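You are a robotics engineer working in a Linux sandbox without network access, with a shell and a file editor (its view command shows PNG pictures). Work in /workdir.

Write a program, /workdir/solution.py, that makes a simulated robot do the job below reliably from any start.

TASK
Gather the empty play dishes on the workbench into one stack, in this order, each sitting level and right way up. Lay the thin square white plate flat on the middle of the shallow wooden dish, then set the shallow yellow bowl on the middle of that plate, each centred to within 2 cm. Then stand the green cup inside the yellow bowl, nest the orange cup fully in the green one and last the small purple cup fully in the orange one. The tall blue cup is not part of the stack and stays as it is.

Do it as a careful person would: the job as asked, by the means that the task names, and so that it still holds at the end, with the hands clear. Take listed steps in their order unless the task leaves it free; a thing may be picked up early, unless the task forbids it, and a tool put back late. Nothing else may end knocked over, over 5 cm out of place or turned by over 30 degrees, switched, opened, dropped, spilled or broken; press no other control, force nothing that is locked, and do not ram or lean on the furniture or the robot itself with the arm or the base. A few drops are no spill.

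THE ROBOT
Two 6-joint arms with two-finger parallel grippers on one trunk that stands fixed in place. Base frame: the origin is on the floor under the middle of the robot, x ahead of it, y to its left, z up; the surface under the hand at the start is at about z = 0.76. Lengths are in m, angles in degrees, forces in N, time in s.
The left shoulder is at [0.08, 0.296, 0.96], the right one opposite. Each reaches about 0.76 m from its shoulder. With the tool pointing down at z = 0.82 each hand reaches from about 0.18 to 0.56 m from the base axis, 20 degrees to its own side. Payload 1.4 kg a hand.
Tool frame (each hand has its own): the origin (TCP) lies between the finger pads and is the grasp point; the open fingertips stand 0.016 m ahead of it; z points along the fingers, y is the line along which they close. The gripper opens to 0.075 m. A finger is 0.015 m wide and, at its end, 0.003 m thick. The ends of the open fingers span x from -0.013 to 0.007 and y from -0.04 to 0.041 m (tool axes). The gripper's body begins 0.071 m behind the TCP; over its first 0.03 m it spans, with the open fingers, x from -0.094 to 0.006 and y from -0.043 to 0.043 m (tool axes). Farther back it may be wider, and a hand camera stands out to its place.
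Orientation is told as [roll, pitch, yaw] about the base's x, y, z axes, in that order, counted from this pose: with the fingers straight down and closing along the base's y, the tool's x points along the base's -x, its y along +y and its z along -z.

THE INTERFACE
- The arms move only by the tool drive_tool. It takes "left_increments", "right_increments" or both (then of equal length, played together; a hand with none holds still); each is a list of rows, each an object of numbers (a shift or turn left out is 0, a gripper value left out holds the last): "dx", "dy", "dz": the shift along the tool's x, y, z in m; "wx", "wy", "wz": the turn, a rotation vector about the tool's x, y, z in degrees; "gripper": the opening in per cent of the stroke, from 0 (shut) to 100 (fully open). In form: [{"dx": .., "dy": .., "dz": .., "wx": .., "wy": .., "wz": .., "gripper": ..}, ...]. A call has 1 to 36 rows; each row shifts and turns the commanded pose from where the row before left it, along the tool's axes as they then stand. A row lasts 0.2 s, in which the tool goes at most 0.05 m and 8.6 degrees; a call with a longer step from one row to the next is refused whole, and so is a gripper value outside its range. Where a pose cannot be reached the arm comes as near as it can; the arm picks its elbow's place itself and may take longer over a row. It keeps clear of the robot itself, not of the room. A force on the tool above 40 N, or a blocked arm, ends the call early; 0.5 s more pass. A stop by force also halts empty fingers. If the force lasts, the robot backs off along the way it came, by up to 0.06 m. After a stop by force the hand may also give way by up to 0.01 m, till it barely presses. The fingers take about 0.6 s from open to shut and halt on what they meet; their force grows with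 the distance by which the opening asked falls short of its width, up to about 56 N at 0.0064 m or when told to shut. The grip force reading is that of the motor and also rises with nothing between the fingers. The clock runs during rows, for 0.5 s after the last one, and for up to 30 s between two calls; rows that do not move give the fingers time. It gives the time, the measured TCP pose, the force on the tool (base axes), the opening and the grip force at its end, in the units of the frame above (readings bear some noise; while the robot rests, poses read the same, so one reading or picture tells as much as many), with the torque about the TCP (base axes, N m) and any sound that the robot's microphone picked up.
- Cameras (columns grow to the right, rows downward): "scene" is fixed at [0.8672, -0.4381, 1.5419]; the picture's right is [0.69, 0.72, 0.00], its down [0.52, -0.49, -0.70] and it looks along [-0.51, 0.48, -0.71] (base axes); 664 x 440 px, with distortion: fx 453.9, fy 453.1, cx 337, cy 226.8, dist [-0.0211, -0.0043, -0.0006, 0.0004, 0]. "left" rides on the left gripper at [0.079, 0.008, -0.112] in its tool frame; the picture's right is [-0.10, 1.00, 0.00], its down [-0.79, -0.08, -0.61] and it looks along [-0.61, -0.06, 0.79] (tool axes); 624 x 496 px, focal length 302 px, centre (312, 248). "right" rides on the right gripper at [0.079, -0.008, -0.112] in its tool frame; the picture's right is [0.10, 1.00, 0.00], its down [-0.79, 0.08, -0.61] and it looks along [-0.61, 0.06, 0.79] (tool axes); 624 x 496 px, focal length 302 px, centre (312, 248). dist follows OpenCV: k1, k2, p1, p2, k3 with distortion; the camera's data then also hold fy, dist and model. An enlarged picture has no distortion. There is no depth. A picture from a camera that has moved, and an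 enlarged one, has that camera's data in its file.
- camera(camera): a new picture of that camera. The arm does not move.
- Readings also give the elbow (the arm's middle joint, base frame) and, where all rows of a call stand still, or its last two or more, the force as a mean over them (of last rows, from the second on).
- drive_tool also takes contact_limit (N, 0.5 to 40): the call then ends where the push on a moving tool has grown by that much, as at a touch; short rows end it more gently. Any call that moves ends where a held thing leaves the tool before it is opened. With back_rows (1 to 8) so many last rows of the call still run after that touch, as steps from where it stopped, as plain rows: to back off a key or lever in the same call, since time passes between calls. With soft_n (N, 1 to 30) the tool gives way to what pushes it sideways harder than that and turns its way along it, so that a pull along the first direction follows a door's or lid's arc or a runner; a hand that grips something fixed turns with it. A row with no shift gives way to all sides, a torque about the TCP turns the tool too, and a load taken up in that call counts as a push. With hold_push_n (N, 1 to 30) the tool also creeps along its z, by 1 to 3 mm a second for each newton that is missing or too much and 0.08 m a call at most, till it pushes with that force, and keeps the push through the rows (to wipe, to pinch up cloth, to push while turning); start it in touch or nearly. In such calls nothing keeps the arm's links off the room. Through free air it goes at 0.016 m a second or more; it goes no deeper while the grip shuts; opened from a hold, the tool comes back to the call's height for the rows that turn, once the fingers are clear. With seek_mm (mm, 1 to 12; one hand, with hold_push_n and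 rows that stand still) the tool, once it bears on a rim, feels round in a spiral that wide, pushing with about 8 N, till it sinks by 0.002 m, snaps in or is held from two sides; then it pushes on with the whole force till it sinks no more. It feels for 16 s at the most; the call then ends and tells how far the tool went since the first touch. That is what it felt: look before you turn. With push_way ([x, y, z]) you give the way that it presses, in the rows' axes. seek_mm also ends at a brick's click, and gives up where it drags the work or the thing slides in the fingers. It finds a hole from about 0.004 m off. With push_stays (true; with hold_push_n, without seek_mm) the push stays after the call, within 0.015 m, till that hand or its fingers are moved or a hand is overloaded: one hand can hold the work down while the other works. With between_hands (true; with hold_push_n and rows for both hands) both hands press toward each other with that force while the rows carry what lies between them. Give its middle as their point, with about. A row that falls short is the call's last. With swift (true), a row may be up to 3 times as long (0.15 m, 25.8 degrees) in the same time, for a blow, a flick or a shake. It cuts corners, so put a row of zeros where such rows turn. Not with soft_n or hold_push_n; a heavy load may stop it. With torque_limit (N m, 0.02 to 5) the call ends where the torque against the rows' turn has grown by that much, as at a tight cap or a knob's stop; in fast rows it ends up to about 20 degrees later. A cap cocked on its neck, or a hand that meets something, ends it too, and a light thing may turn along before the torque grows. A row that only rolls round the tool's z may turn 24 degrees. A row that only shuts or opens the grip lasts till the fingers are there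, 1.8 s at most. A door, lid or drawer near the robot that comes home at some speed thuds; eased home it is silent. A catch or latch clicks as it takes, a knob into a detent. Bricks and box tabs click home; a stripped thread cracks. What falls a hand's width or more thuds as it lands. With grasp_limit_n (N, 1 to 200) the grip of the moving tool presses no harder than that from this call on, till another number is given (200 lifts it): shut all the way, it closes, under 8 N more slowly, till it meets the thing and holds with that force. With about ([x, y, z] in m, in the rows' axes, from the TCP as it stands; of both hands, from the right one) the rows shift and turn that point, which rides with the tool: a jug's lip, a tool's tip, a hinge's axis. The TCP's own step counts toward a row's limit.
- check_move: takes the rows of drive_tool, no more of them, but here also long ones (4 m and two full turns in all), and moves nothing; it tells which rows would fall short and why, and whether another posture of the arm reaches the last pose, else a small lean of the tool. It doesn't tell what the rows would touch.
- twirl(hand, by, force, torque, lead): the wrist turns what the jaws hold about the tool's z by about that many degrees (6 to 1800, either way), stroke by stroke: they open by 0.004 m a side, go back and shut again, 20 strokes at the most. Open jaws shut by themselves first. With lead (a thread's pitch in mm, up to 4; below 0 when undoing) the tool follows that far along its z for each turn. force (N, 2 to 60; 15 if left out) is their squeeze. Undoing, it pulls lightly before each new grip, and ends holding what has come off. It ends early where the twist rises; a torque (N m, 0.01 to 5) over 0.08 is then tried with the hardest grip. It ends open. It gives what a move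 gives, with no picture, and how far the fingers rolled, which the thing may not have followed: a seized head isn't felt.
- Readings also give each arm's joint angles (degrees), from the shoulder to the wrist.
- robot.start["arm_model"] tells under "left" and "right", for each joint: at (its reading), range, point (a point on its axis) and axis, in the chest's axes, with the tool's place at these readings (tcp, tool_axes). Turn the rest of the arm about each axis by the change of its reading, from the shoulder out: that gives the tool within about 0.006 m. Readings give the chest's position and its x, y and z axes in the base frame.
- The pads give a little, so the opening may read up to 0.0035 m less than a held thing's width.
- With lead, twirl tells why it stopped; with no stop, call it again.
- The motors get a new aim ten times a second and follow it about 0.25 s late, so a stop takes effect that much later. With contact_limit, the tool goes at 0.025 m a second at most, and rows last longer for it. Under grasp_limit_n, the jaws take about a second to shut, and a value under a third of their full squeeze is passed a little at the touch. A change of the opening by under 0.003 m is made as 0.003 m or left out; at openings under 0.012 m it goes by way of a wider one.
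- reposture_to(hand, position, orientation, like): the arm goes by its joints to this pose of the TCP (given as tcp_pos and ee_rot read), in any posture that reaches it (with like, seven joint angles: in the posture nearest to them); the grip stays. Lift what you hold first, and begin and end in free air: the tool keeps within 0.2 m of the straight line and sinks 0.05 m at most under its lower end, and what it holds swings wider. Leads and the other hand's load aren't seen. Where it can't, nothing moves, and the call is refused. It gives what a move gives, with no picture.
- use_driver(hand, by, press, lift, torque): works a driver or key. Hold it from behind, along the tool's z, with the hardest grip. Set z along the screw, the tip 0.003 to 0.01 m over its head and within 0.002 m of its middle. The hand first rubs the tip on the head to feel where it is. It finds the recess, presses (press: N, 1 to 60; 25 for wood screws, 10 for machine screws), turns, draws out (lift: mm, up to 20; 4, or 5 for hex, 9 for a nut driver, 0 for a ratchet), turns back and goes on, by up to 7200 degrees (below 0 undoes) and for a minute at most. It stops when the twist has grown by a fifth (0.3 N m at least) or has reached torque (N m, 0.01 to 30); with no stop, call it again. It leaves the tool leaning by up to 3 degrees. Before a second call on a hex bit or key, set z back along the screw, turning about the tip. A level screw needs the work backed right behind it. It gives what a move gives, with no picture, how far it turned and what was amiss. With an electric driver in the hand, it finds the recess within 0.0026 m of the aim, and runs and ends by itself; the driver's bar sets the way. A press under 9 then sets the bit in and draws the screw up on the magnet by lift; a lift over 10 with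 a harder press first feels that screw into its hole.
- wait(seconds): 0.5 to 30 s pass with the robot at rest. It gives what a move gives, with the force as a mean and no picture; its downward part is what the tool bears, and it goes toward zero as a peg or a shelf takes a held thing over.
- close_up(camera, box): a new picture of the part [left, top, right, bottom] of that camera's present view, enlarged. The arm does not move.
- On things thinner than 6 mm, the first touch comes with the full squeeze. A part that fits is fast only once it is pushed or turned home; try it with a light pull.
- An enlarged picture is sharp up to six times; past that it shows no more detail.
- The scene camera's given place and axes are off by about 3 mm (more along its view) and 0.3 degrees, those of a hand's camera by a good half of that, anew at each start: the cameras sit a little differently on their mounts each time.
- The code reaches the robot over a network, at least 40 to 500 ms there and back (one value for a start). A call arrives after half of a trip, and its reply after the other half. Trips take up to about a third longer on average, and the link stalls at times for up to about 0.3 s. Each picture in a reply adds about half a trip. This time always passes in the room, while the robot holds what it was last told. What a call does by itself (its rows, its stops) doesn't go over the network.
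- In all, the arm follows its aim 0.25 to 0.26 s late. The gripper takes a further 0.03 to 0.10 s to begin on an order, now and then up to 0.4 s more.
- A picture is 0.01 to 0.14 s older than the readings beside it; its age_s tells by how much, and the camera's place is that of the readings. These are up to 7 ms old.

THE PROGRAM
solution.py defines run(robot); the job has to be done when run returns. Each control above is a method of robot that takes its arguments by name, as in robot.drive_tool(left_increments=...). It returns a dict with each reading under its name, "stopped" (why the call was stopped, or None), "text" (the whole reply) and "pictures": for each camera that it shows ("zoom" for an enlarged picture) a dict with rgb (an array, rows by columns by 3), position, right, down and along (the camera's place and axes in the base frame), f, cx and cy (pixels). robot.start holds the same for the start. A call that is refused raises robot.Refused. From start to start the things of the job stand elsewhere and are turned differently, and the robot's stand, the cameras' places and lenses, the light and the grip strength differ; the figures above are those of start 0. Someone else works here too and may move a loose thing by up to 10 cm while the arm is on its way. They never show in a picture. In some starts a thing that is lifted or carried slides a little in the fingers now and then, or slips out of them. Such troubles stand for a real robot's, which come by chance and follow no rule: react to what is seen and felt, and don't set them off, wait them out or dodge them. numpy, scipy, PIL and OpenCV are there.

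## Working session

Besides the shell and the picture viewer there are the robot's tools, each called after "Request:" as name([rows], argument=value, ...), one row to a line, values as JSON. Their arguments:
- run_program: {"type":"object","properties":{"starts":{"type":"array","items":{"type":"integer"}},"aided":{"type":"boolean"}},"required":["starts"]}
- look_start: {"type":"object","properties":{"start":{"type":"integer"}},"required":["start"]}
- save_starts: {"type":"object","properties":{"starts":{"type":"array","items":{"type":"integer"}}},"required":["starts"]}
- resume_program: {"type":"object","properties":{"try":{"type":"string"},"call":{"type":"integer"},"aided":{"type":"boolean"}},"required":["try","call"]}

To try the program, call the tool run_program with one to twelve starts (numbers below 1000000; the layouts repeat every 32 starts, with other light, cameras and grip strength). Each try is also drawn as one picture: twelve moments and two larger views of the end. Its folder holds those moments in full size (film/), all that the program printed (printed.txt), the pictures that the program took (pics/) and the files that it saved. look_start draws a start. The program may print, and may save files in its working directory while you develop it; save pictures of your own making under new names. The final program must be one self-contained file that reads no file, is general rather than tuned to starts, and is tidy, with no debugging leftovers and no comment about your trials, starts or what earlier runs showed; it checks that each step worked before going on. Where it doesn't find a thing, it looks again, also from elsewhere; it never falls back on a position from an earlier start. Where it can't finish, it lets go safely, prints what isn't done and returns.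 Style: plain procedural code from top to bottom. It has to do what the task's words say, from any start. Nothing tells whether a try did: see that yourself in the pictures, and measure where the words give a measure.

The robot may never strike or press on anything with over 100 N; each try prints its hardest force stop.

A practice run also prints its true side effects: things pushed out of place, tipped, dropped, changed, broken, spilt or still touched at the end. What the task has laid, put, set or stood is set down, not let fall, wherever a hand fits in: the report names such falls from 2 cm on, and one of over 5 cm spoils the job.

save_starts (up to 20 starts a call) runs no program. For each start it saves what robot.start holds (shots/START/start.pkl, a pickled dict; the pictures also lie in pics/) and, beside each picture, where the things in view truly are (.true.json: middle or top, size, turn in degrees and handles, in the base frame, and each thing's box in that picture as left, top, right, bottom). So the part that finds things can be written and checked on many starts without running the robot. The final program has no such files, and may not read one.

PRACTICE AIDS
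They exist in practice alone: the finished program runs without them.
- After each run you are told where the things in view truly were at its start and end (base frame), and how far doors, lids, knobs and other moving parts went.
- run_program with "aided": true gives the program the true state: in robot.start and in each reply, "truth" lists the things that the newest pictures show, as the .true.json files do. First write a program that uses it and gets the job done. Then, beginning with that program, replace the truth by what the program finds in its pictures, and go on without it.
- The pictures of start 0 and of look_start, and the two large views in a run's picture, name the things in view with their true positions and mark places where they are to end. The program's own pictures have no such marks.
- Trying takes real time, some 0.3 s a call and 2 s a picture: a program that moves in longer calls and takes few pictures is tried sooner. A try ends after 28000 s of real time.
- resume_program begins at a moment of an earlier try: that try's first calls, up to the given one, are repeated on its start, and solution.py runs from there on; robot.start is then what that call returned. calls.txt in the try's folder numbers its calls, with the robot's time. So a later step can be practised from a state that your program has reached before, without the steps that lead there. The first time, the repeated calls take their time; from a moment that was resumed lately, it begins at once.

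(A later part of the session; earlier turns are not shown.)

View /tmp/ends.png

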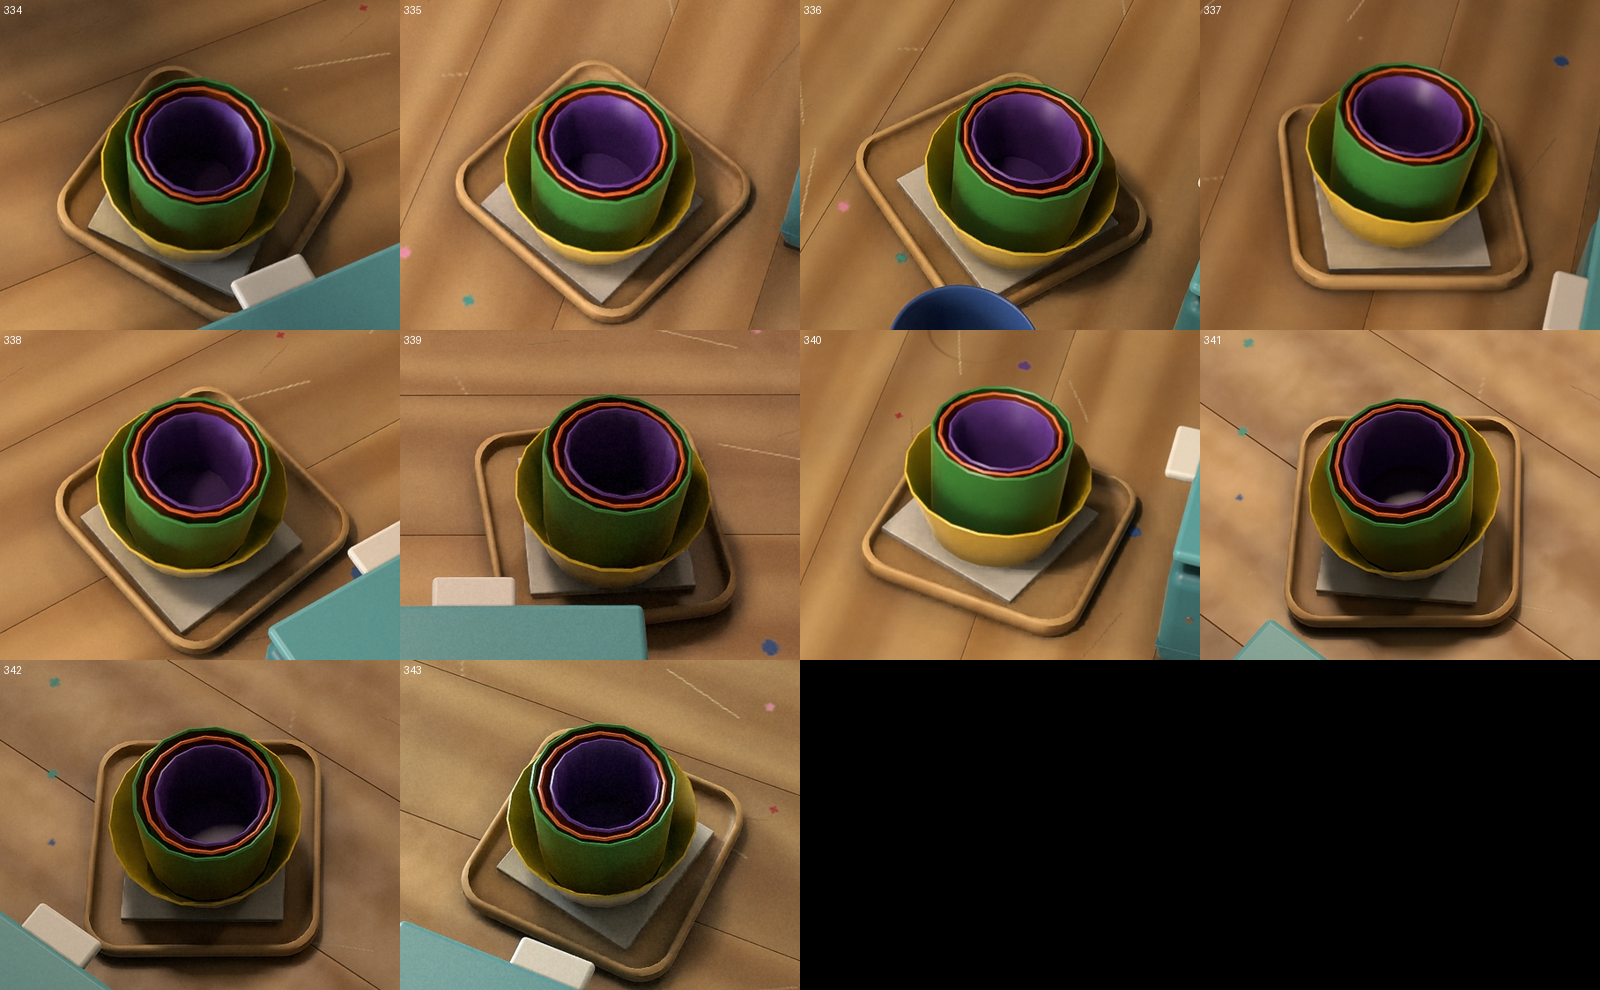

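Request:
run_program(starts=[344,345,346,347,348,349,350,351,352,353,354])

```text
start 344: the program ran to its end; ended at 385 s after 196 calls; force stops 0; side effects: none; picture: runs/071_start344/film.png
truly, at the start (base frame, m): art tile middle [0.5, -0.25, 0.862], turned 90.0 degrees; coin dish middle [0.538, -0.052, 0.766], turned 76.0 degrees; bubble trough middle [0.556, 0.201, 0.781], turned -168.0 degrees; big nesting cup middle [0.466, 0.338, 0.79], turned 159.0 degrees; bubble cup top [0.556, 0.201, 0.764], turned -168.0 degrees; middle nesting cup middle [0.323, -0.086, 0.788], turned 112.0 degrees; nest cup top [0.466, 0.338, 0.764], turned 159.0 degrees; small nesting cup middle [0.406, 0.131, 0.786], turned 9.0 degrees; nest cup top [0.323, -0.086, 0.764], turned 112.0 degrees; plastic cup middle [0.5, -0.25, 0.81], turned 90.0 degrees; rechargeable cell middle [0.597, -0.345, 0.791], turned -90.0 degrees; circuit board contact flap middle [0.66, -0.452, 0.83], turned to -0.0 degrees (shut 0.0, open 115.0); rechargeable cell middle [0.639, -0.345, 0.791], turned -90.0 degrees; cell tester test button middle [0.61, -0.25, 0.789], slid to -0.0 (shut 0.0, open 0.003)
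truly, at the end (base frame, m): art tile middle [0.544, -0.054, 0.766], turned 73.0 degrees; coin dish middle [0.538, -0.052, 0.766], turned 76.0 degrees; bubble trough middle [0.541, -0.061, 0.789], turned 163.0 degrees; big nesting cup middle [0.542, -0.061, 0.807], turned -160.0 degrees; middle nesting cup middle [0.543, -0.061, 0.809], turned 10.0 degrees; nest cup top [0.541, -0.06, 0.781], turned -160.0 degrees; small nesting cup middle [0.542, -0.06, 0.811], turned -20.0 degrees; nest cup top [0.542, -0.06, 0.784], turned 10.0 degrees; plastic cup middle [0.5, -0.25, 0.81], turned 90.0 degrees
truly, parts that move: circuit board contact flap turns from 0 (shut) to 115 (open) degrees: -0 at the start, -0 to -0 on the way, -0 at the end; cell tester test button slides from 0 (shut) to 3 (open) mm: -0 at the start, -0 to -0 on the way, -0 at the end; disc polisher lid turns from 0 (shut) to 100 (open) degrees: -0 at the start, -0 to -0 on the way, -0 at the end; counting coin bank reset button slides from 0 (shut) to 3 (open) mm: -0 at the start, -0 to -0 on the way, -0 at the end; disc polisher crank turns from 0 (shut) to 360 (open) degrees: 0 at the start, 0 to 0 on the way, 0 at the end; cell tester contact flap turns from 0 (shut) to 115 (open) degrees: -0 at the start, -0 to -0 on the way, -0 at the end; orange bench drawer slides from 0 (shut) to 400 (open) mm: 0 at the start, 0 to 0 on the way, 0 at the end; toy safe number button slides from 0 (shut) to 3 (open) mm: -0 at the start, -0 to -0 on the way, -0 at the end
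The stack is complete.

start 345: the program ran to its end; ended at 310 s after 190 calls; force stops 0; side effects: none; picture: runs/071_start345/film.png
truly, at the start (base frame, m): art tile middle [0.55, -0.2, 0.862], turned 90.0 degrees; coin dish middle [0.506, 0.047, 0.766], turned -82.0 degrees; bubble trough middle [0.52, 0.216, 0.781], turned -15.0 degrees; big nesting cup middle [0.461, 0.404, 0.79], turned 123.0 degrees; bubble cup top [0.52, 0.216, 0.764], turned -15.0 degrees; middle nesting cup middle [0.369, -0.001, 0.788], turned 95.0 degrees; nest cup top [0.461, 0.404, 0.764], turned 123.0 degrees; small nesting cup middle [0.387, 0.281, 0.786], turned -167.0 degrees; nest cup top [0.369, -0.001, 0.764], turned 95.0 degrees; plastic cup middle [0.55, -0.2, 0.81], turned 90.0 degrees; rechargeable cell middle [0.647, -0.295, 0.791], turned -90.0 degrees; game disc middle [0.69, 0.229, 0.791], turned -90.0 degrees
truly, at the end (base frame, m): art tile middle [0.509, 0.041, 0.766], turned 105.0 degrees; coin dish middle [0.506, 0.047, 0.766], turned -82.0 degrees; bubble trough middle [0.513, 0.042, 0.789], turned -19.0 degrees; big nesting cup middle [0.513, 0.041, 0.807], turned 157.0 degrees; bubble cup top [0.513, 0.042, 0.772], turned -19.0 degrees; middle nesting cup middle [0.515, 0.041, 0.809], turned 161.0 degrees; nest cup top [0.513, 0.042, 0.781], turned 157.0 degrees; small nesting cup middle [0.514, 0.04, 0.811], turned -105.0 degrees; nest cup top [0.514, 0.042, 0.784], turned 161.0 degrees
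truly, parts that move: disc polisher lid turns from 0 (shut) to 100 (open) degrees: -0 at the start, -0 to -0 on the way, -0 at the end; disc polisher crank turns from 0 (shut) to 360 (open) degrees: 0 at the start, 0 to 0 on the way, 0 at the end; counting coin bank reset button slides from 0 (shut) to 3 (open) mm: -0 at the start, -0 to -0 on the way, -0 at the end; cell tester test button slides from 0 (shut) to 3 (open) mm: -0 at the start, -0 to -0 on the way, -0 at the end; cell tester contact flap turns from 0 (shut) to 115 (open) degrees: -0 at the start, -0 to -0 on the way, -0 at the end; orange bench drawer slides from 0 (shut) to 400 (open) mm: 0 at the start, 0 to 0 on the way, 0 at the end; toy safe number button slides from 0 (shut) to 3 (open) mm: -0 at the start, -0 to -0 on the way, -0 at the end; yellow bench drawer slides from 0 (shut) to 400 (open) mm: 0 at the start, 0 to 0 on the way, 0 at the end
The stack is complete.

start 346: the program ran to its end; ended at 414 s after 236 calls; force stops 0; side effects: none; picture: runs/071_start346/film.png
truly, at the start (base frame, m): art tile middle [0.5, -0.2, 0.862], turned 90.0 degrees; coin dish middle [0.463, 0.141, 0.766], turned -112.0 degrees; bubble trough middle [0.474, 0.32, 0.781], turned 44.0 degrees; big nesting cup middle [0.42, 0.504, 0.79], turned 155.0 degrees; bubble cup top [0.474, 0.32, 0.764], turned 44.0 degrees; middle nesting cup middle [0.319, 0.121, 0.788], turned 160.0 degrees; small nesting cup middle [0.34, 0.364, 0.786], turned -51.0 degrees; nest cup top [0.319, 0.121, 0.764], turned 160.0 degrees; plastic cup middle [0.5, -0.2, 0.81], turned 90.0 degrees; rechargeable cell middle [0.597, -0.295, 0.791], turned -90.0 degrees; cell tester test button middle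 [0.61, -0.2, 0.789], slid to -0.0 (shut 0.0, open 0.003); rechargeable cell middle [0.639, -0.295, 0.791], turned -90.0 degrees; cell rack middle [0.66, -0.295, 0.769], turned -90.0 degrees; cell tester middle [0.65, -0.2, 0.798], turned -90.0 degrees; rechargeable cell middle [0.681, -0.295, 0.791], turned -90.0 degrees; cell tester contact flap middle [0.69, -0.2, 0.84], turned to -0.0 degrees (shut 0.0, open 115.0)
truly, at the end (base frame, m): art tile middle [0.463, 0.131, 0.766], turned 68.0 degrees; coin dish middle [0.463, 0.141, 0.766], turned -112.0 degrees; bubble trough middle [0.457, 0.13, 0.789], turned 7.0 degrees; big nesting cup middle [0.458, 0.131, 0.807], turned 117.0 degrees; middle nesting cup middle [0.459, 0.13, 0.809], turned -7.0 degrees; small nesting cup middle [0.46, 0.13, 0.81], turned 44.0 degrees
truly, parts that move: cell tester test button slides from 0 (shut) to 3 (open) mm: -0 at the start, -0 to -0 on the way, -0 at the end; cell tester contact flap turns from 0 (shut) to 115 (open) degrees: -0 at the start, -0 to -0 on the way, -0 at the end; disc polisher lid turns from 0 (shut) to 100 (open) degrees: -0 at the start, -0 to -0 on the way, -0 at the end; disc polisher crank turns from 0 (shut) to 360 (open) degrees: 0 at the start, 0 to 0 on the way, 0 at the end; counting coin bank reset button slides from 0 (shut) to 3 (open) mm: -0 at the start, -0 to -0 on the way, -0 at the end; circuit board contact flap turns from 0 (shut) to 115 (open) degrees: -0 at the start, -0 to -0 on the way, -0 at the end; toy safe number button slides from 0 (shut) to 3 (open) mm: -0 at the start, -0 to -0 on the way, -0 at the end; toy safe door turns from 0 (shut) to 110 (open) degrees: 0 at the start, 0 to 0 on the way, 0 at the end
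The stack is complete.

start 347: the program ran to its end; ended at 394 s after 198 calls; force stops 0; side effects: none; picture: runs/071_start347/film.png
truly, at the start (base frame, m): art tile middle [0.5, -0.3, 0.862], turned 90.0 degrees; coin dish middle [0.474, -0.121, 0.766], turned 112.0 degrees; bubble trough middle [0.481, 0.086, 0.781], turned 93.0 degrees; big nesting cup middle [0.503, 0.218, 0.79], turned -3.0 degrees; bubble cup top [0.481, 0.086, 0.764], turned 93.0 degrees; middle nesting cup middle [0.325, -0.121, 0.788], turned 1.0 degrees; nest cup top [0.503, 0.218, 0.764], turned -3.0 degrees; small nesting cup middle [0.377, 0.055, 0.786], turned -178.0 degrees; nest cup top [0.325, -0.121, 0.764], turned 1.0 degrees; plastic cup middle [0.5, -0.3, 0.81], turned 90.0 degrees; rechargeable cell middle [0.597, -0.395, 0.791], turned -90.0 degrees; circuit board contact flap middle [0.66, -0.502, 0.83], turned to -0.0 degrees (shut 0.0, open 115.0)
truly, at the end (base frame, m): art tile middle [0.482, -0.12, 0.766], turned 110.0 degrees; coin dish middle [0.474, -0.121, 0.766], turned 112.0 degrees; bubble trough middle [0.482, -0.121, 0.789], turned 76.0 degrees; big nesting cup middle [0.481, -0.121, 0.807], turned 40.0 degrees; middle nesting cup middle [0.48, -0.122, 0.809], turned -176.0 degrees; nest cup top [0.482, -0.121, 0.781], turned 40.0 degrees; small nesting cup middle [0.478, -0.122, 0.811], turned 158.0 degrees; nest cup top [0.481, -0.122, 0.785], turned -176.0 degrees; plastic cup middle [0.5, -0.3, 0.81], turned 90.0 degrees; rechargeable cell middle [0.597, -0.395, 0.791], turned -90.0 degrees; circuit board contact flap middle [0.66, -0.502, 0.83], turned to -0.0 degrees (shut 0.0, open 115.0)
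truly, parts that move: circuit board contact flap turns from 0 (shut) to 115 (open) degrees: -0 at the start, -0 to -0 on the way, -0 at the end; disc polisher lid turns from 0 (shut) to 100 (open) degrees: -0 at the start, -0 to -0 on the way, -0 at the end; counting coin bank reset button slides from 0 (shut) to 3 (open) mm: -0 at the start, -0 to -0 on the way, -0 at the end; disc polisher crank turns from 0 (shut) to 360 (open) degrees: 0 at the start, 0 to 0 on the way, 0 at the end; toy safe number button slides from 0 (shut) to 3 (open) mm: -0 at the start, -0 to -0 on the way, -0 at the end; cell tester test button slides from 0 (shut) to 3 (open) mm: -0 at the start, -0 to -0 on the way, -0 at the end; cell tester contact flap turns from 0 (shut) to 115 (open) degrees: -0 at the start, -0 to -0 on the way, -0 at the end; orange bench drawer slides from 0 (shut) to 400 (open) mm: 0 at the start, 0 to 0 on the way, 0 at the end
The stack is complete.

start 348: the program ran to its end; ended at 318 s after 175 calls; force stops 0; side effects: none; picture: runs/071_start348/film.png
truly, at the start (base frame, m): art tile middle [0.55, -0.2, 0.862], turned 90.0 degrees; coin dish middle [0.515, 0.125, 0.766], turned 83.0 degrees; bubble trough middle [0.549, 0.376, 0.781], turned 80.0 degrees; big nesting cup middle [0.438, 0.495, 0.79], turned 10.0 degrees; bubble cup top [0.549, 0.376, 0.764], turned 80.0 degrees; middle nesting cup middle [0.365, 0.189, 0.788], turned 129.0 degrees; nest cup top [0.438, 0.495, 0.764], turned 10.0 degrees; small nesting cup middle [0.429, 0.343, 0.786], turned 93.0 degrees; nest cup top [0.365, 0.189, 0.764], turned 129.0 degrees; plastic cup middle [0.55, -0.2, 0.81], turned 90.0 degrees; rechargeable cell middle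 [0.647, -0.295, 0.791], turned -90.0 degrees; cell tester test button middle [0.66, -0.2, 0.789], slid to -0.0 (shut 0.0, open 0.003); rechargeable cell middle [0.689, -0.295, 0.791], turned -90.0 degrees; circuit board contact flap middle [0.71, -0.402, 0.83], turned to -0.0 degrees (shut 0.0, open 115.0); cell rack middle [0.71, -0.295, 0.769], turned -90.0 degrees; cell tester middle [0.7, -0.2, 0.798], turned -90.0 degrees
truly, at the end (base frame, m): art tile middle [0.517, 0.124, 0.766], turned 82.0 degrees; coin dish middle [0.515, 0.125, 0.766], turned 83.0 degrees; bubble trough middle [0.52, 0.12, 0.789], turned 50.0 degrees; big nesting cup middle [0.519, 0.121, 0.807], turned -51.0 degrees; middle nesting cup middle [0.52, 0.123, 0.808], turned -179.0 degrees; small nesting cup middle [0.521, 0.123, 0.81], turned 45.0 degrees
truly, parts that move: cell tester test button slides from 0 (shut) to 3 (open) mm: -0 at the start, -0 to -0 on the way, -0 at the end; circuit board contact flap turns from 0 (shut) to 115 (open) degrees: -0 at the start, -0 to -0 on the way, -0 at the end; cell tester contact flap turns from 0 (shut) to 115 (open) degrees: -0 at the start, -0 to -0 on the way, -0 at the end; disc polisher crank turns from 0 (shut) to 360 (open) degrees: 0 at the start, 0 to 0 on the way, 0 at the end; disc polisher lid turns from 0 (shut) to 100 (open) degrees: -0 at the start, -0 to -0 on the way, -0 at the end; orange bench drawer slides from 0 (shut) to 400 (open) mm: 0 at the start, 0 to 0 on the way, 0 at the end; toy safe number button slides from 0 (shut) to 3 (open) mm: -0 at the start, -0 to -0 on the way, -0 at the end
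The stack is complete.

start 349: the program ran to its end; ended at 522 s after 272 calls; force stops 0; side effects: none; picture: runs/071_start349/film.png
truly, at the start (base frame, m): art tile middle [0.6, -0.2, 0.862], turned 90.0 degrees; coin dish middle [0.633, -0.042, 0.766], turned -62.0 degrees; bubble trough middle [0.661, 0.323, 0.781], turned 0.0 degrees; big nesting cup middle [0.466, 0.274, 0.79], turned 54.0 degrees; bubble cup top [0.661, 0.323, 0.764], turned 0.0 degrees; middle nesting cup middle [0.426, -0.017, 0.788], turned -35.0 degrees; nest cup top [0.466, 0.274, 0.764], turned 54.0 degrees; small nesting cup middle [0.406, 0.155, 0.786], turned 95.0 degrees; nest cup top [0.426, -0.017, 0.764], turned -35.0 degrees; plastic cup middle [0.6, -0.2, 0.81], turned 90.0 degrees
truly, at the end (base frame, m): art tile middle [0.633, -0.041, 0.766], turned 27.0 degrees; coin dish middle [0.633, -0.042, 0.766], turned -62.0 degrees; bubble trough middle [0.64, -0.048, 0.789], turned -27.0 degrees; big nesting cup middle [0.64, -0.048, 0.807], turned 101.0 degrees; middle nesting cup middle [0.641, -0.048, 0.809], turned -1.0 degrees; small nesting cup middle [0.643, -0.048, 0.811], turned 82.0 degrees
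truly, parts that move: cell tester test button slides from 0 (shut) to 3 (open) mm: -0 at the start, -0 to -0 on the way, -0 at the end; circuit board contact flap turns from 0 (shut) to 115 (open) degrees: -0 at the start, -0 to -0 on the way, -0 at the end; cell tester contact flap turns from 0 (shut) to 115 (open) degrees: -0 at the start, -0 to -0 on the way, -0 at the end; disc polisher lid turns from 0 (shut) to 100 (open) degrees: -0 at the start, -0 to -0 on the way, -0 at the end; disc polisher crank turns from 0 (shut) to 360 (open) degrees: 0 at the start, 0 to 0 on the way, 0 at the end; orange bench drawer slides from 0 (shut) to 400 (open) mm: 0 at the start, 0 to 0 on the way, 0 at the end; toy safe number button slides from 0 (shut) to 3 (open) mm: -0 at the start, -0 to -0 on the way, -0 at the end; toy safe door turns from 0 (shut) to 110 (open) degrees: 0 at the start, 0 to 0 on the way, 0 at the end
Trying again: the green is not where it was.
The stack is complete.

start 350: the program ran to its end; ended at 554 s after 243 calls; force stops 0; side effects: none; picture: runs/071_start350/film.png
truly, at the start (base frame, m): art tile middle [0.6, -0.25, 0.862], turned 90.0 degrees; coin dish middle [0.559, -0.088, 0.766], turned -3.0 degrees; bubble trough middle [0.599, 0.193, 0.781], turned -11.0 degrees; big nesting cup middle [0.488, 0.325, 0.79], turned 70.0 degrees; bubble cup top [0.599, 0.193, 0.764], turned -11.0 degrees; middle nesting cup middle [0.424, -0.091, 0.788], turned 80.0 degrees; small nesting cup middle [0.414, 0.191, 0.786], turned 13.0 degrees; nest cup top [0.424, -0.091, 0.764], turned 80.0 degrees; plastic cup middle [0.6, -0.25, 0.81], turned 90.0 degrees
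truly, at the end (base frame, m): art tile middle [0.561, -0.094, 0.766], turned 93.0 degrees; coin dish middle [0.559, -0.088, 0.766], turned -3.0 degrees; bubble trough middle [0.562, -0.091, 0.789], turned -102.0 degrees; big nesting cup middle [0.561, -0.091, 0.807], turned 88.0 degrees; bubble cup top [0.562, -0.091, 0.772], turned -102.0 degrees; middle nesting cup middle [0.562, -0.092, 0.809], turned 15.0 degrees; nest cup top [0.562, -0.09, 0.781], turned 88.0 degrees; small nesting cup middle [0.562, -0.091, 0.811], turned -49.0 degrees; nest cup top [0.563, -0.091, 0.784], turned 15.0 degrees
truly, parts that move: disc polisher lid turns from 0 (shut) to 100 (open) degrees: -0 at the start, -0 to -0 on the way, -0 at the end; disc polisher crank turns from 0 (shut) to 360 (open) degrees: 0 at the start, 0 to 0 on the way, 0 at the end; counting coin bank reset button slides from 0 (shut) to 3 (open) mm: -0 at the start, -0 to -0 on the way, -0 at the end; toy safe number button slides from 0 (shut) to 3 (open) mm: -0 at the start, -0 to -0 on the way, -0 at the end; cell tester test button slides from 0 (shut) to 3 (open) mm: -0 at the start, -0 to -0 on the way, -0 at the end; cell tester contact flap turns from 0 (shut) to 115 (open) degrees: -0 at the start, -0 to -0 on the way, -0 at the end; orange bench drawer slides from 0 (shut) to 400 (open) mm: 0 at the start, 0 to 0 on the way, 0 at the end
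Trying again: the bowl is not where it was.
The stack is complete.

start 351: the program ran to its end; ended at 340 s after 195 calls; force stops 0; side effects: none; picture: runs/071_start351/film.png
truly, at the start (base frame, m): art tile middle [0.55, -0.25, 0.862], turned 90.0 degrees; coin dish middle [0.589, -0.062, 0.766], turned 108.0 degrees; bubble trough middle [0.603, 0.281, 0.781], turned 11.0 degrees; big nesting cup middle [0.559, 0.152, 0.79], turned -166.0 degrees; bubble cup top [0.603, 0.281, 0.764], turned 11.0 degrees; middle nesting cup middle [0.423, 0.014, 0.788], turned -132.0 degrees; nest cup top [0.559, 0.152, 0.764], turned -166.0 degrees; small nesting cup middle [0.374, 0.127, 0.786], turned -149.0 degrees; nest cup top [0.423, 0.014, 0.764], turned -132.0 degrees; plastic cup middle [0.55, -0.25, 0.81], turned 90.0 degrees; rechargeable cell middle [0.647, -0.345, 0.791], turned -90.0 degrees
truly, at the end (base frame, m): art tile middle [0.597, -0.053, 0.766], turned 19.0 degrees; coin dish middle [0.589, -0.062, 0.766], turned 108.0 degrees; bubble trough middle [0.602, -0.062, 0.789], turned 3.0 degrees; big nesting cup middle [0.602, -0.062, 0.807], turned -144.0 degrees; bubble cup top [0.602, -0.062, 0.772], turned 3.0 degrees; middle nesting cup middle [0.603, -0.063, 0.809], turned 176.0 degrees; small nesting cup middle [0.604, -0.062, 0.811], turned 152.0 degrees
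truly, parts that move: cell tester test button slides from 0 (shut) to 3 (open) mm: -0 at the start, -0 to -0 on the way, -0 at the end; circuit board contact flap turns from 0 (shut) to 115 (open) degrees: -0 at the start, -0 to -0 on the way, -0 at the end; cell tester contact flap turns from 0 (shut) to 115 (open) degrees: -0 at the start, -0 to -0 on the way, -0 at the end; disc polisher lid turns from 0 (shut) to 100 (open) degrees: -0 at the start, -0 to -0 on the way, -0 at the end; disc polisher crank turns from 0 (shut) to 360 (open) degrees: 0 at the start, 0 to 0 on the way, 0 at the end; orange bench drawer slides from 0 (shut) to 400 (open) mm: 0 at the start, 0 to 0 on the way, 0 at the end; toy safe number button slides from 0 (shut) to 3 (open) mm: -0 at the start, -0 to -0 on the way, -0 at the end; toy safe door turns from 0 (shut) to 110 (open) degrees: 0 at the start, 0 to 0 on the way, 0 at the end
The stack is complete.

start 352: the program ran to its end; ended at 360 s after 196 calls; force stops 0; side effects: none; picture: runs/071_start352/film.png
truly, at the start (base frame, m): art tile middle [0.55, -0.25, 0.862], turned 90.0 degrees; coin dish middle [0.529, 0.137, 0.766], turned 78.0 degrees; bubble trough middle [0.577, 0.416, 0.781], turned 52.0 degrees; big nesting cup middle [0.402, 0.419, 0.79], turned 53.0 degrees; bubble cup top [0.577, 0.416, 0.764], turned 52.0 degrees; middle nesting cup middle [0.393, 0.041, 0.788], turned 172.0 degrees; small nesting cup middle [0.445, 0.303, 0.786], turned 153.0 degrees; nest cup top [0.393, 0.041, 0.764], turned 172.0 degrees; plastic cup middle [0.55, -0.25, 0.81], turned 90.0 degrees; rechargeable cell middle [0.647, -0.345, 0.791], turned -90.0 degrees; cell tester test button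 middle [0.66, -0.25, 0.789], slid to -0.0 (shut 0.0, open 0.003); rechargeable cell middle [0.689, -0.345, 0.791], turned -90.0 degrees
truly, at the end (base frame, m): art tile middle [0.541, 0.138, 0.766], turned 167.0 degrees; coin dish middle [0.529, 0.137, 0.766], turned 78.0 degrees; bubble trough middle [0.547, 0.137, 0.789], turned 1.0 degrees; big nesting cup middle [0.547, 0.137, 0.807], turned 113.0 degrees; middle nesting cup middle [0.547, 0.135, 0.808], turned -91.0 degrees; small nesting cup middle [0.547, 0.133, 0.81], turned 99.0 degrees
truly, parts that move: cell tester test button slides from 0 (shut) to 3 (open) mm: -0 at the start, -0 to -0 on the way, -0 at the end; disc polisher lid turns from 0 (shut) to 100 (open) degrees: -0 at the start, -0 to -0 on the way, -0 at the end; disc polisher crank turns from 0 (shut) to 360 (open) degrees: 0 at the start, 0 to 0 on the way, 0 at the end; counting coin bank reset button slides from 0 (shut) to 3 (open) mm: -0 at the start, -0 to -0 on the way, -0 at the end; cell tester contact flap turns from 0 (shut) to 115 (open) degrees: -0 at the start, -0 to -0 on the way, -0 at the end; orange bench drawer slides from 0 (shut) to 400 (open) mm: 0 at the start, 0 to 0 on the way, 0 at the end; toy safe number button slides from 0 (shut) to 3 (open) mm: -0 at the start, -0 to -0 on the way, -0 at the end; toy safe door turns from 0 (shut) to 110 (open) degrees: 0 at the start, 0 to 0 on the way, 0 at the end
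Trying again: the purple is not where it was.
The stack is complete.

start 353: the program ran to its end; ended at 459 s after 207 calls; force stops 0; side effects: none; picture: runs/071_start353/film.png
truly, at the start (base frame, m): art tile middle [0.6, -0.3, 0.862], turned 90.0 degrees; coin dish middle [0.573, -0.01, 0.766], turned 176.0 degrees; bubble trough middle [0.574, 0.162, 0.781], turned 162.0 degrees; big nesting cup middle [0.479, 0.312, 0.79], turned 174.0 degrees; bubble cup top [0.574, 0.162, 0.764], turned 162.0 degrees; middle nesting cup middle [0.451, -0.071, 0.788], turned 83.0 degrees; nest cup top [0.479, 0.312, 0.764], turned 174.0 degrees; small nesting cup middle [0.41, 0.155, 0.786], turned -119.0 degrees; nest cup top [0.451, -0.071, 0.764], turned 83.0 degrees; plastic cup middle [0.6, -0.3, 0.81], turned 90.0 degrees
truly, at the end (base frame, m): art tile middle [0.571, -0.006, 0.766], turned 172.0 degrees; coin dish middle [0.573, -0.01, 0.766], turned 176.0 degrees; bubble trough middle [0.573, -0.008, 0.789], turned 129.0 degrees; big nesting cup middle [0.573, -0.009, 0.807], turned 109.0 degrees; middle nesting cup middle [0.574, -0.009, 0.809], turned 155.0 degrees; nest cup top [0.573, -0.008, 0.781], turned 109.0 degrees; small nesting cup middle [0.574, -0.01, 0.811], turned -146.0 degrees; nest cup top [0.574, -0.009, 0.785], turned 155.0 degrees
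truly, parts that move: cell tester test button slides from 0 (shut) to 3 (open) mm: -0 at the start, -0 to -0 on the way, -0 at the end; disc polisher crank turns from 0 (shut) to 360 (open) degrees: 0 at the start, 0 to 0 on the way, 0 at the end; cell tester contact flap turns from 0 (shut) to 115 (open) degrees: -0 at the start, -0 to -0 on the way, -0 at the end; disc polisher lid turns from 0 (shut) to 100 (open) degrees: -0 at the start, -0 to -0 on the way, -0 at the end; circuit board contact flap turns from 0 (shut) to 115 (open) degrees: -0 at the start, -0 to -0 on the way, -0 at the end; orange bench drawer slides from 0 (shut) to 400 (open) mm: 0 at the start, 0 to 0 on the way, 0 at the end; toy safe number button slides from 0 (shut) to 3 (open) mm: -0 at the start, -0 to -0 on the way, -0 at the end; yellow bench drawer slides from 0 (shut) to 400 (open) mm: 0 at the start, 0 to 0 on the way, 0 at the end
Trying again: the green is not where it was.
The stack is complete.

start 354: the program ran to its end; ended at 352 s after 190 calls; force stops 0; side effects: none; picture: runs/071_start354/film.png
truly, at the start (base frame, m): art tile middle [0.5, -0.25, 0.862], turned 90.0 degrees; coin dish middle [0.469, 0.018, 0.766], turned 118.0 degrees; bubble trough middle [0.495, 0.2, 0.781], turned 5.0 degrees; big nesting cup middle [0.465, 0.405, 0.79], turned -143.0 degrees; bubble cup top [0.495, 0.2, 0.764], turned 5.0 degrees; middle nesting cup middle [0.314, 0.071, 0.788], turned 68.0 degrees; nest cup top [0.465, 0.405, 0.764], turned -143.0 degrees; small nesting cup middle [0.345, 0.2, 0.786], turned -86.0 degrees; nest cup top [0.314, 0.071, 0.764], turned 68.0 degrees; plastic cup middle [0.5, -0.25, 0.81], turned 90.0 degrees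; rechargeable cell middle [0.597, -0.345, 0.791], turned -90.0 degrees; circuit board contact flap middle [0.66, -0.452, 0.83], turned to -0.0 degrees (shut 0.0, open 115.0); rechargeable cell middle [0.639, -0.345, 0.791], turned -90.0 degrees; cell tester test button middle [0.61, -0.25, 0.789], slid to -0.0 (shut 0.0, open 0.003); cell rack middle [0.66, -0.345, 0.769], turned -90.0 degrees; game disc middle [0.64, 0.207, 0.791], turned -90.0 degrees
truly, at the end (base frame, m): art tile middle [0.477, 0.007, 0.766], turned 119.0 degrees; coin dish middle [0.469, 0.018, 0.766], turned 118.0 degrees; bubble trough middle [0.479, 0.005, 0.789], turned -53.0 degrees; big nesting cup middle [0.478, 0.005, 0.807], turned -129.0 degrees; middle nesting cup middle [0.477, 0.005, 0.808], turned 33.0 degrees; nest cup top [0.479, 0.004, 0.78], turned -129.0 degrees; small nesting cup middle [0.476, 0.006, 0.81], turned 1.0 degrees; plastic cup middle [0.5, -0.25, 0.81], turned 90.0 degrees; circuit board contact flap middle [0.66, -0.452, 0.83], turned to -0.0 degrees (shut 0.0, open 115.0); rechargeable cell middle [0.597, -0.345, 0.791], turned -90.0 degrees
truly, parts that move: circuit board contact flap turns from 0 (shut) to 115 (open) degrees: -0 at the start, -0 to -0 on the way, -0 at the end; cell tester test button slides from 0 (shut) to 3 (open) mm: -0 at the start, -0 to -0 on the way, -0 at the end; disc polisher lid turns from 0 (shut) to 100 (open) degrees: -0 at the start, -0 to -0 on the way, -0 at the end; disc polisher crank turns from 0 (shut) to 360 (open) degrees: 0 at the start, 0 to 0 on the way, 0 at the end; counting coin bank reset button slides from 0 (shut) to 3 (open) mm: -0 at the start, -0 to -0 on the way, -0 at the end; cell tester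 contact flap turns from 0 (shut) to 115 (open) degrees: -0 at the start, -0 to -0 on the way, -0 at the end; orange bench drawer slides from 0 (shut) to 400 (open) mm: 0 at the start, 0 to 0 on the way, 0 at the end; toy safe number button slides from 0 (shut) to 3 (open) mm: -0 at the start, -0 to -0 on the way, -0 at the end
The stack is complete.
```

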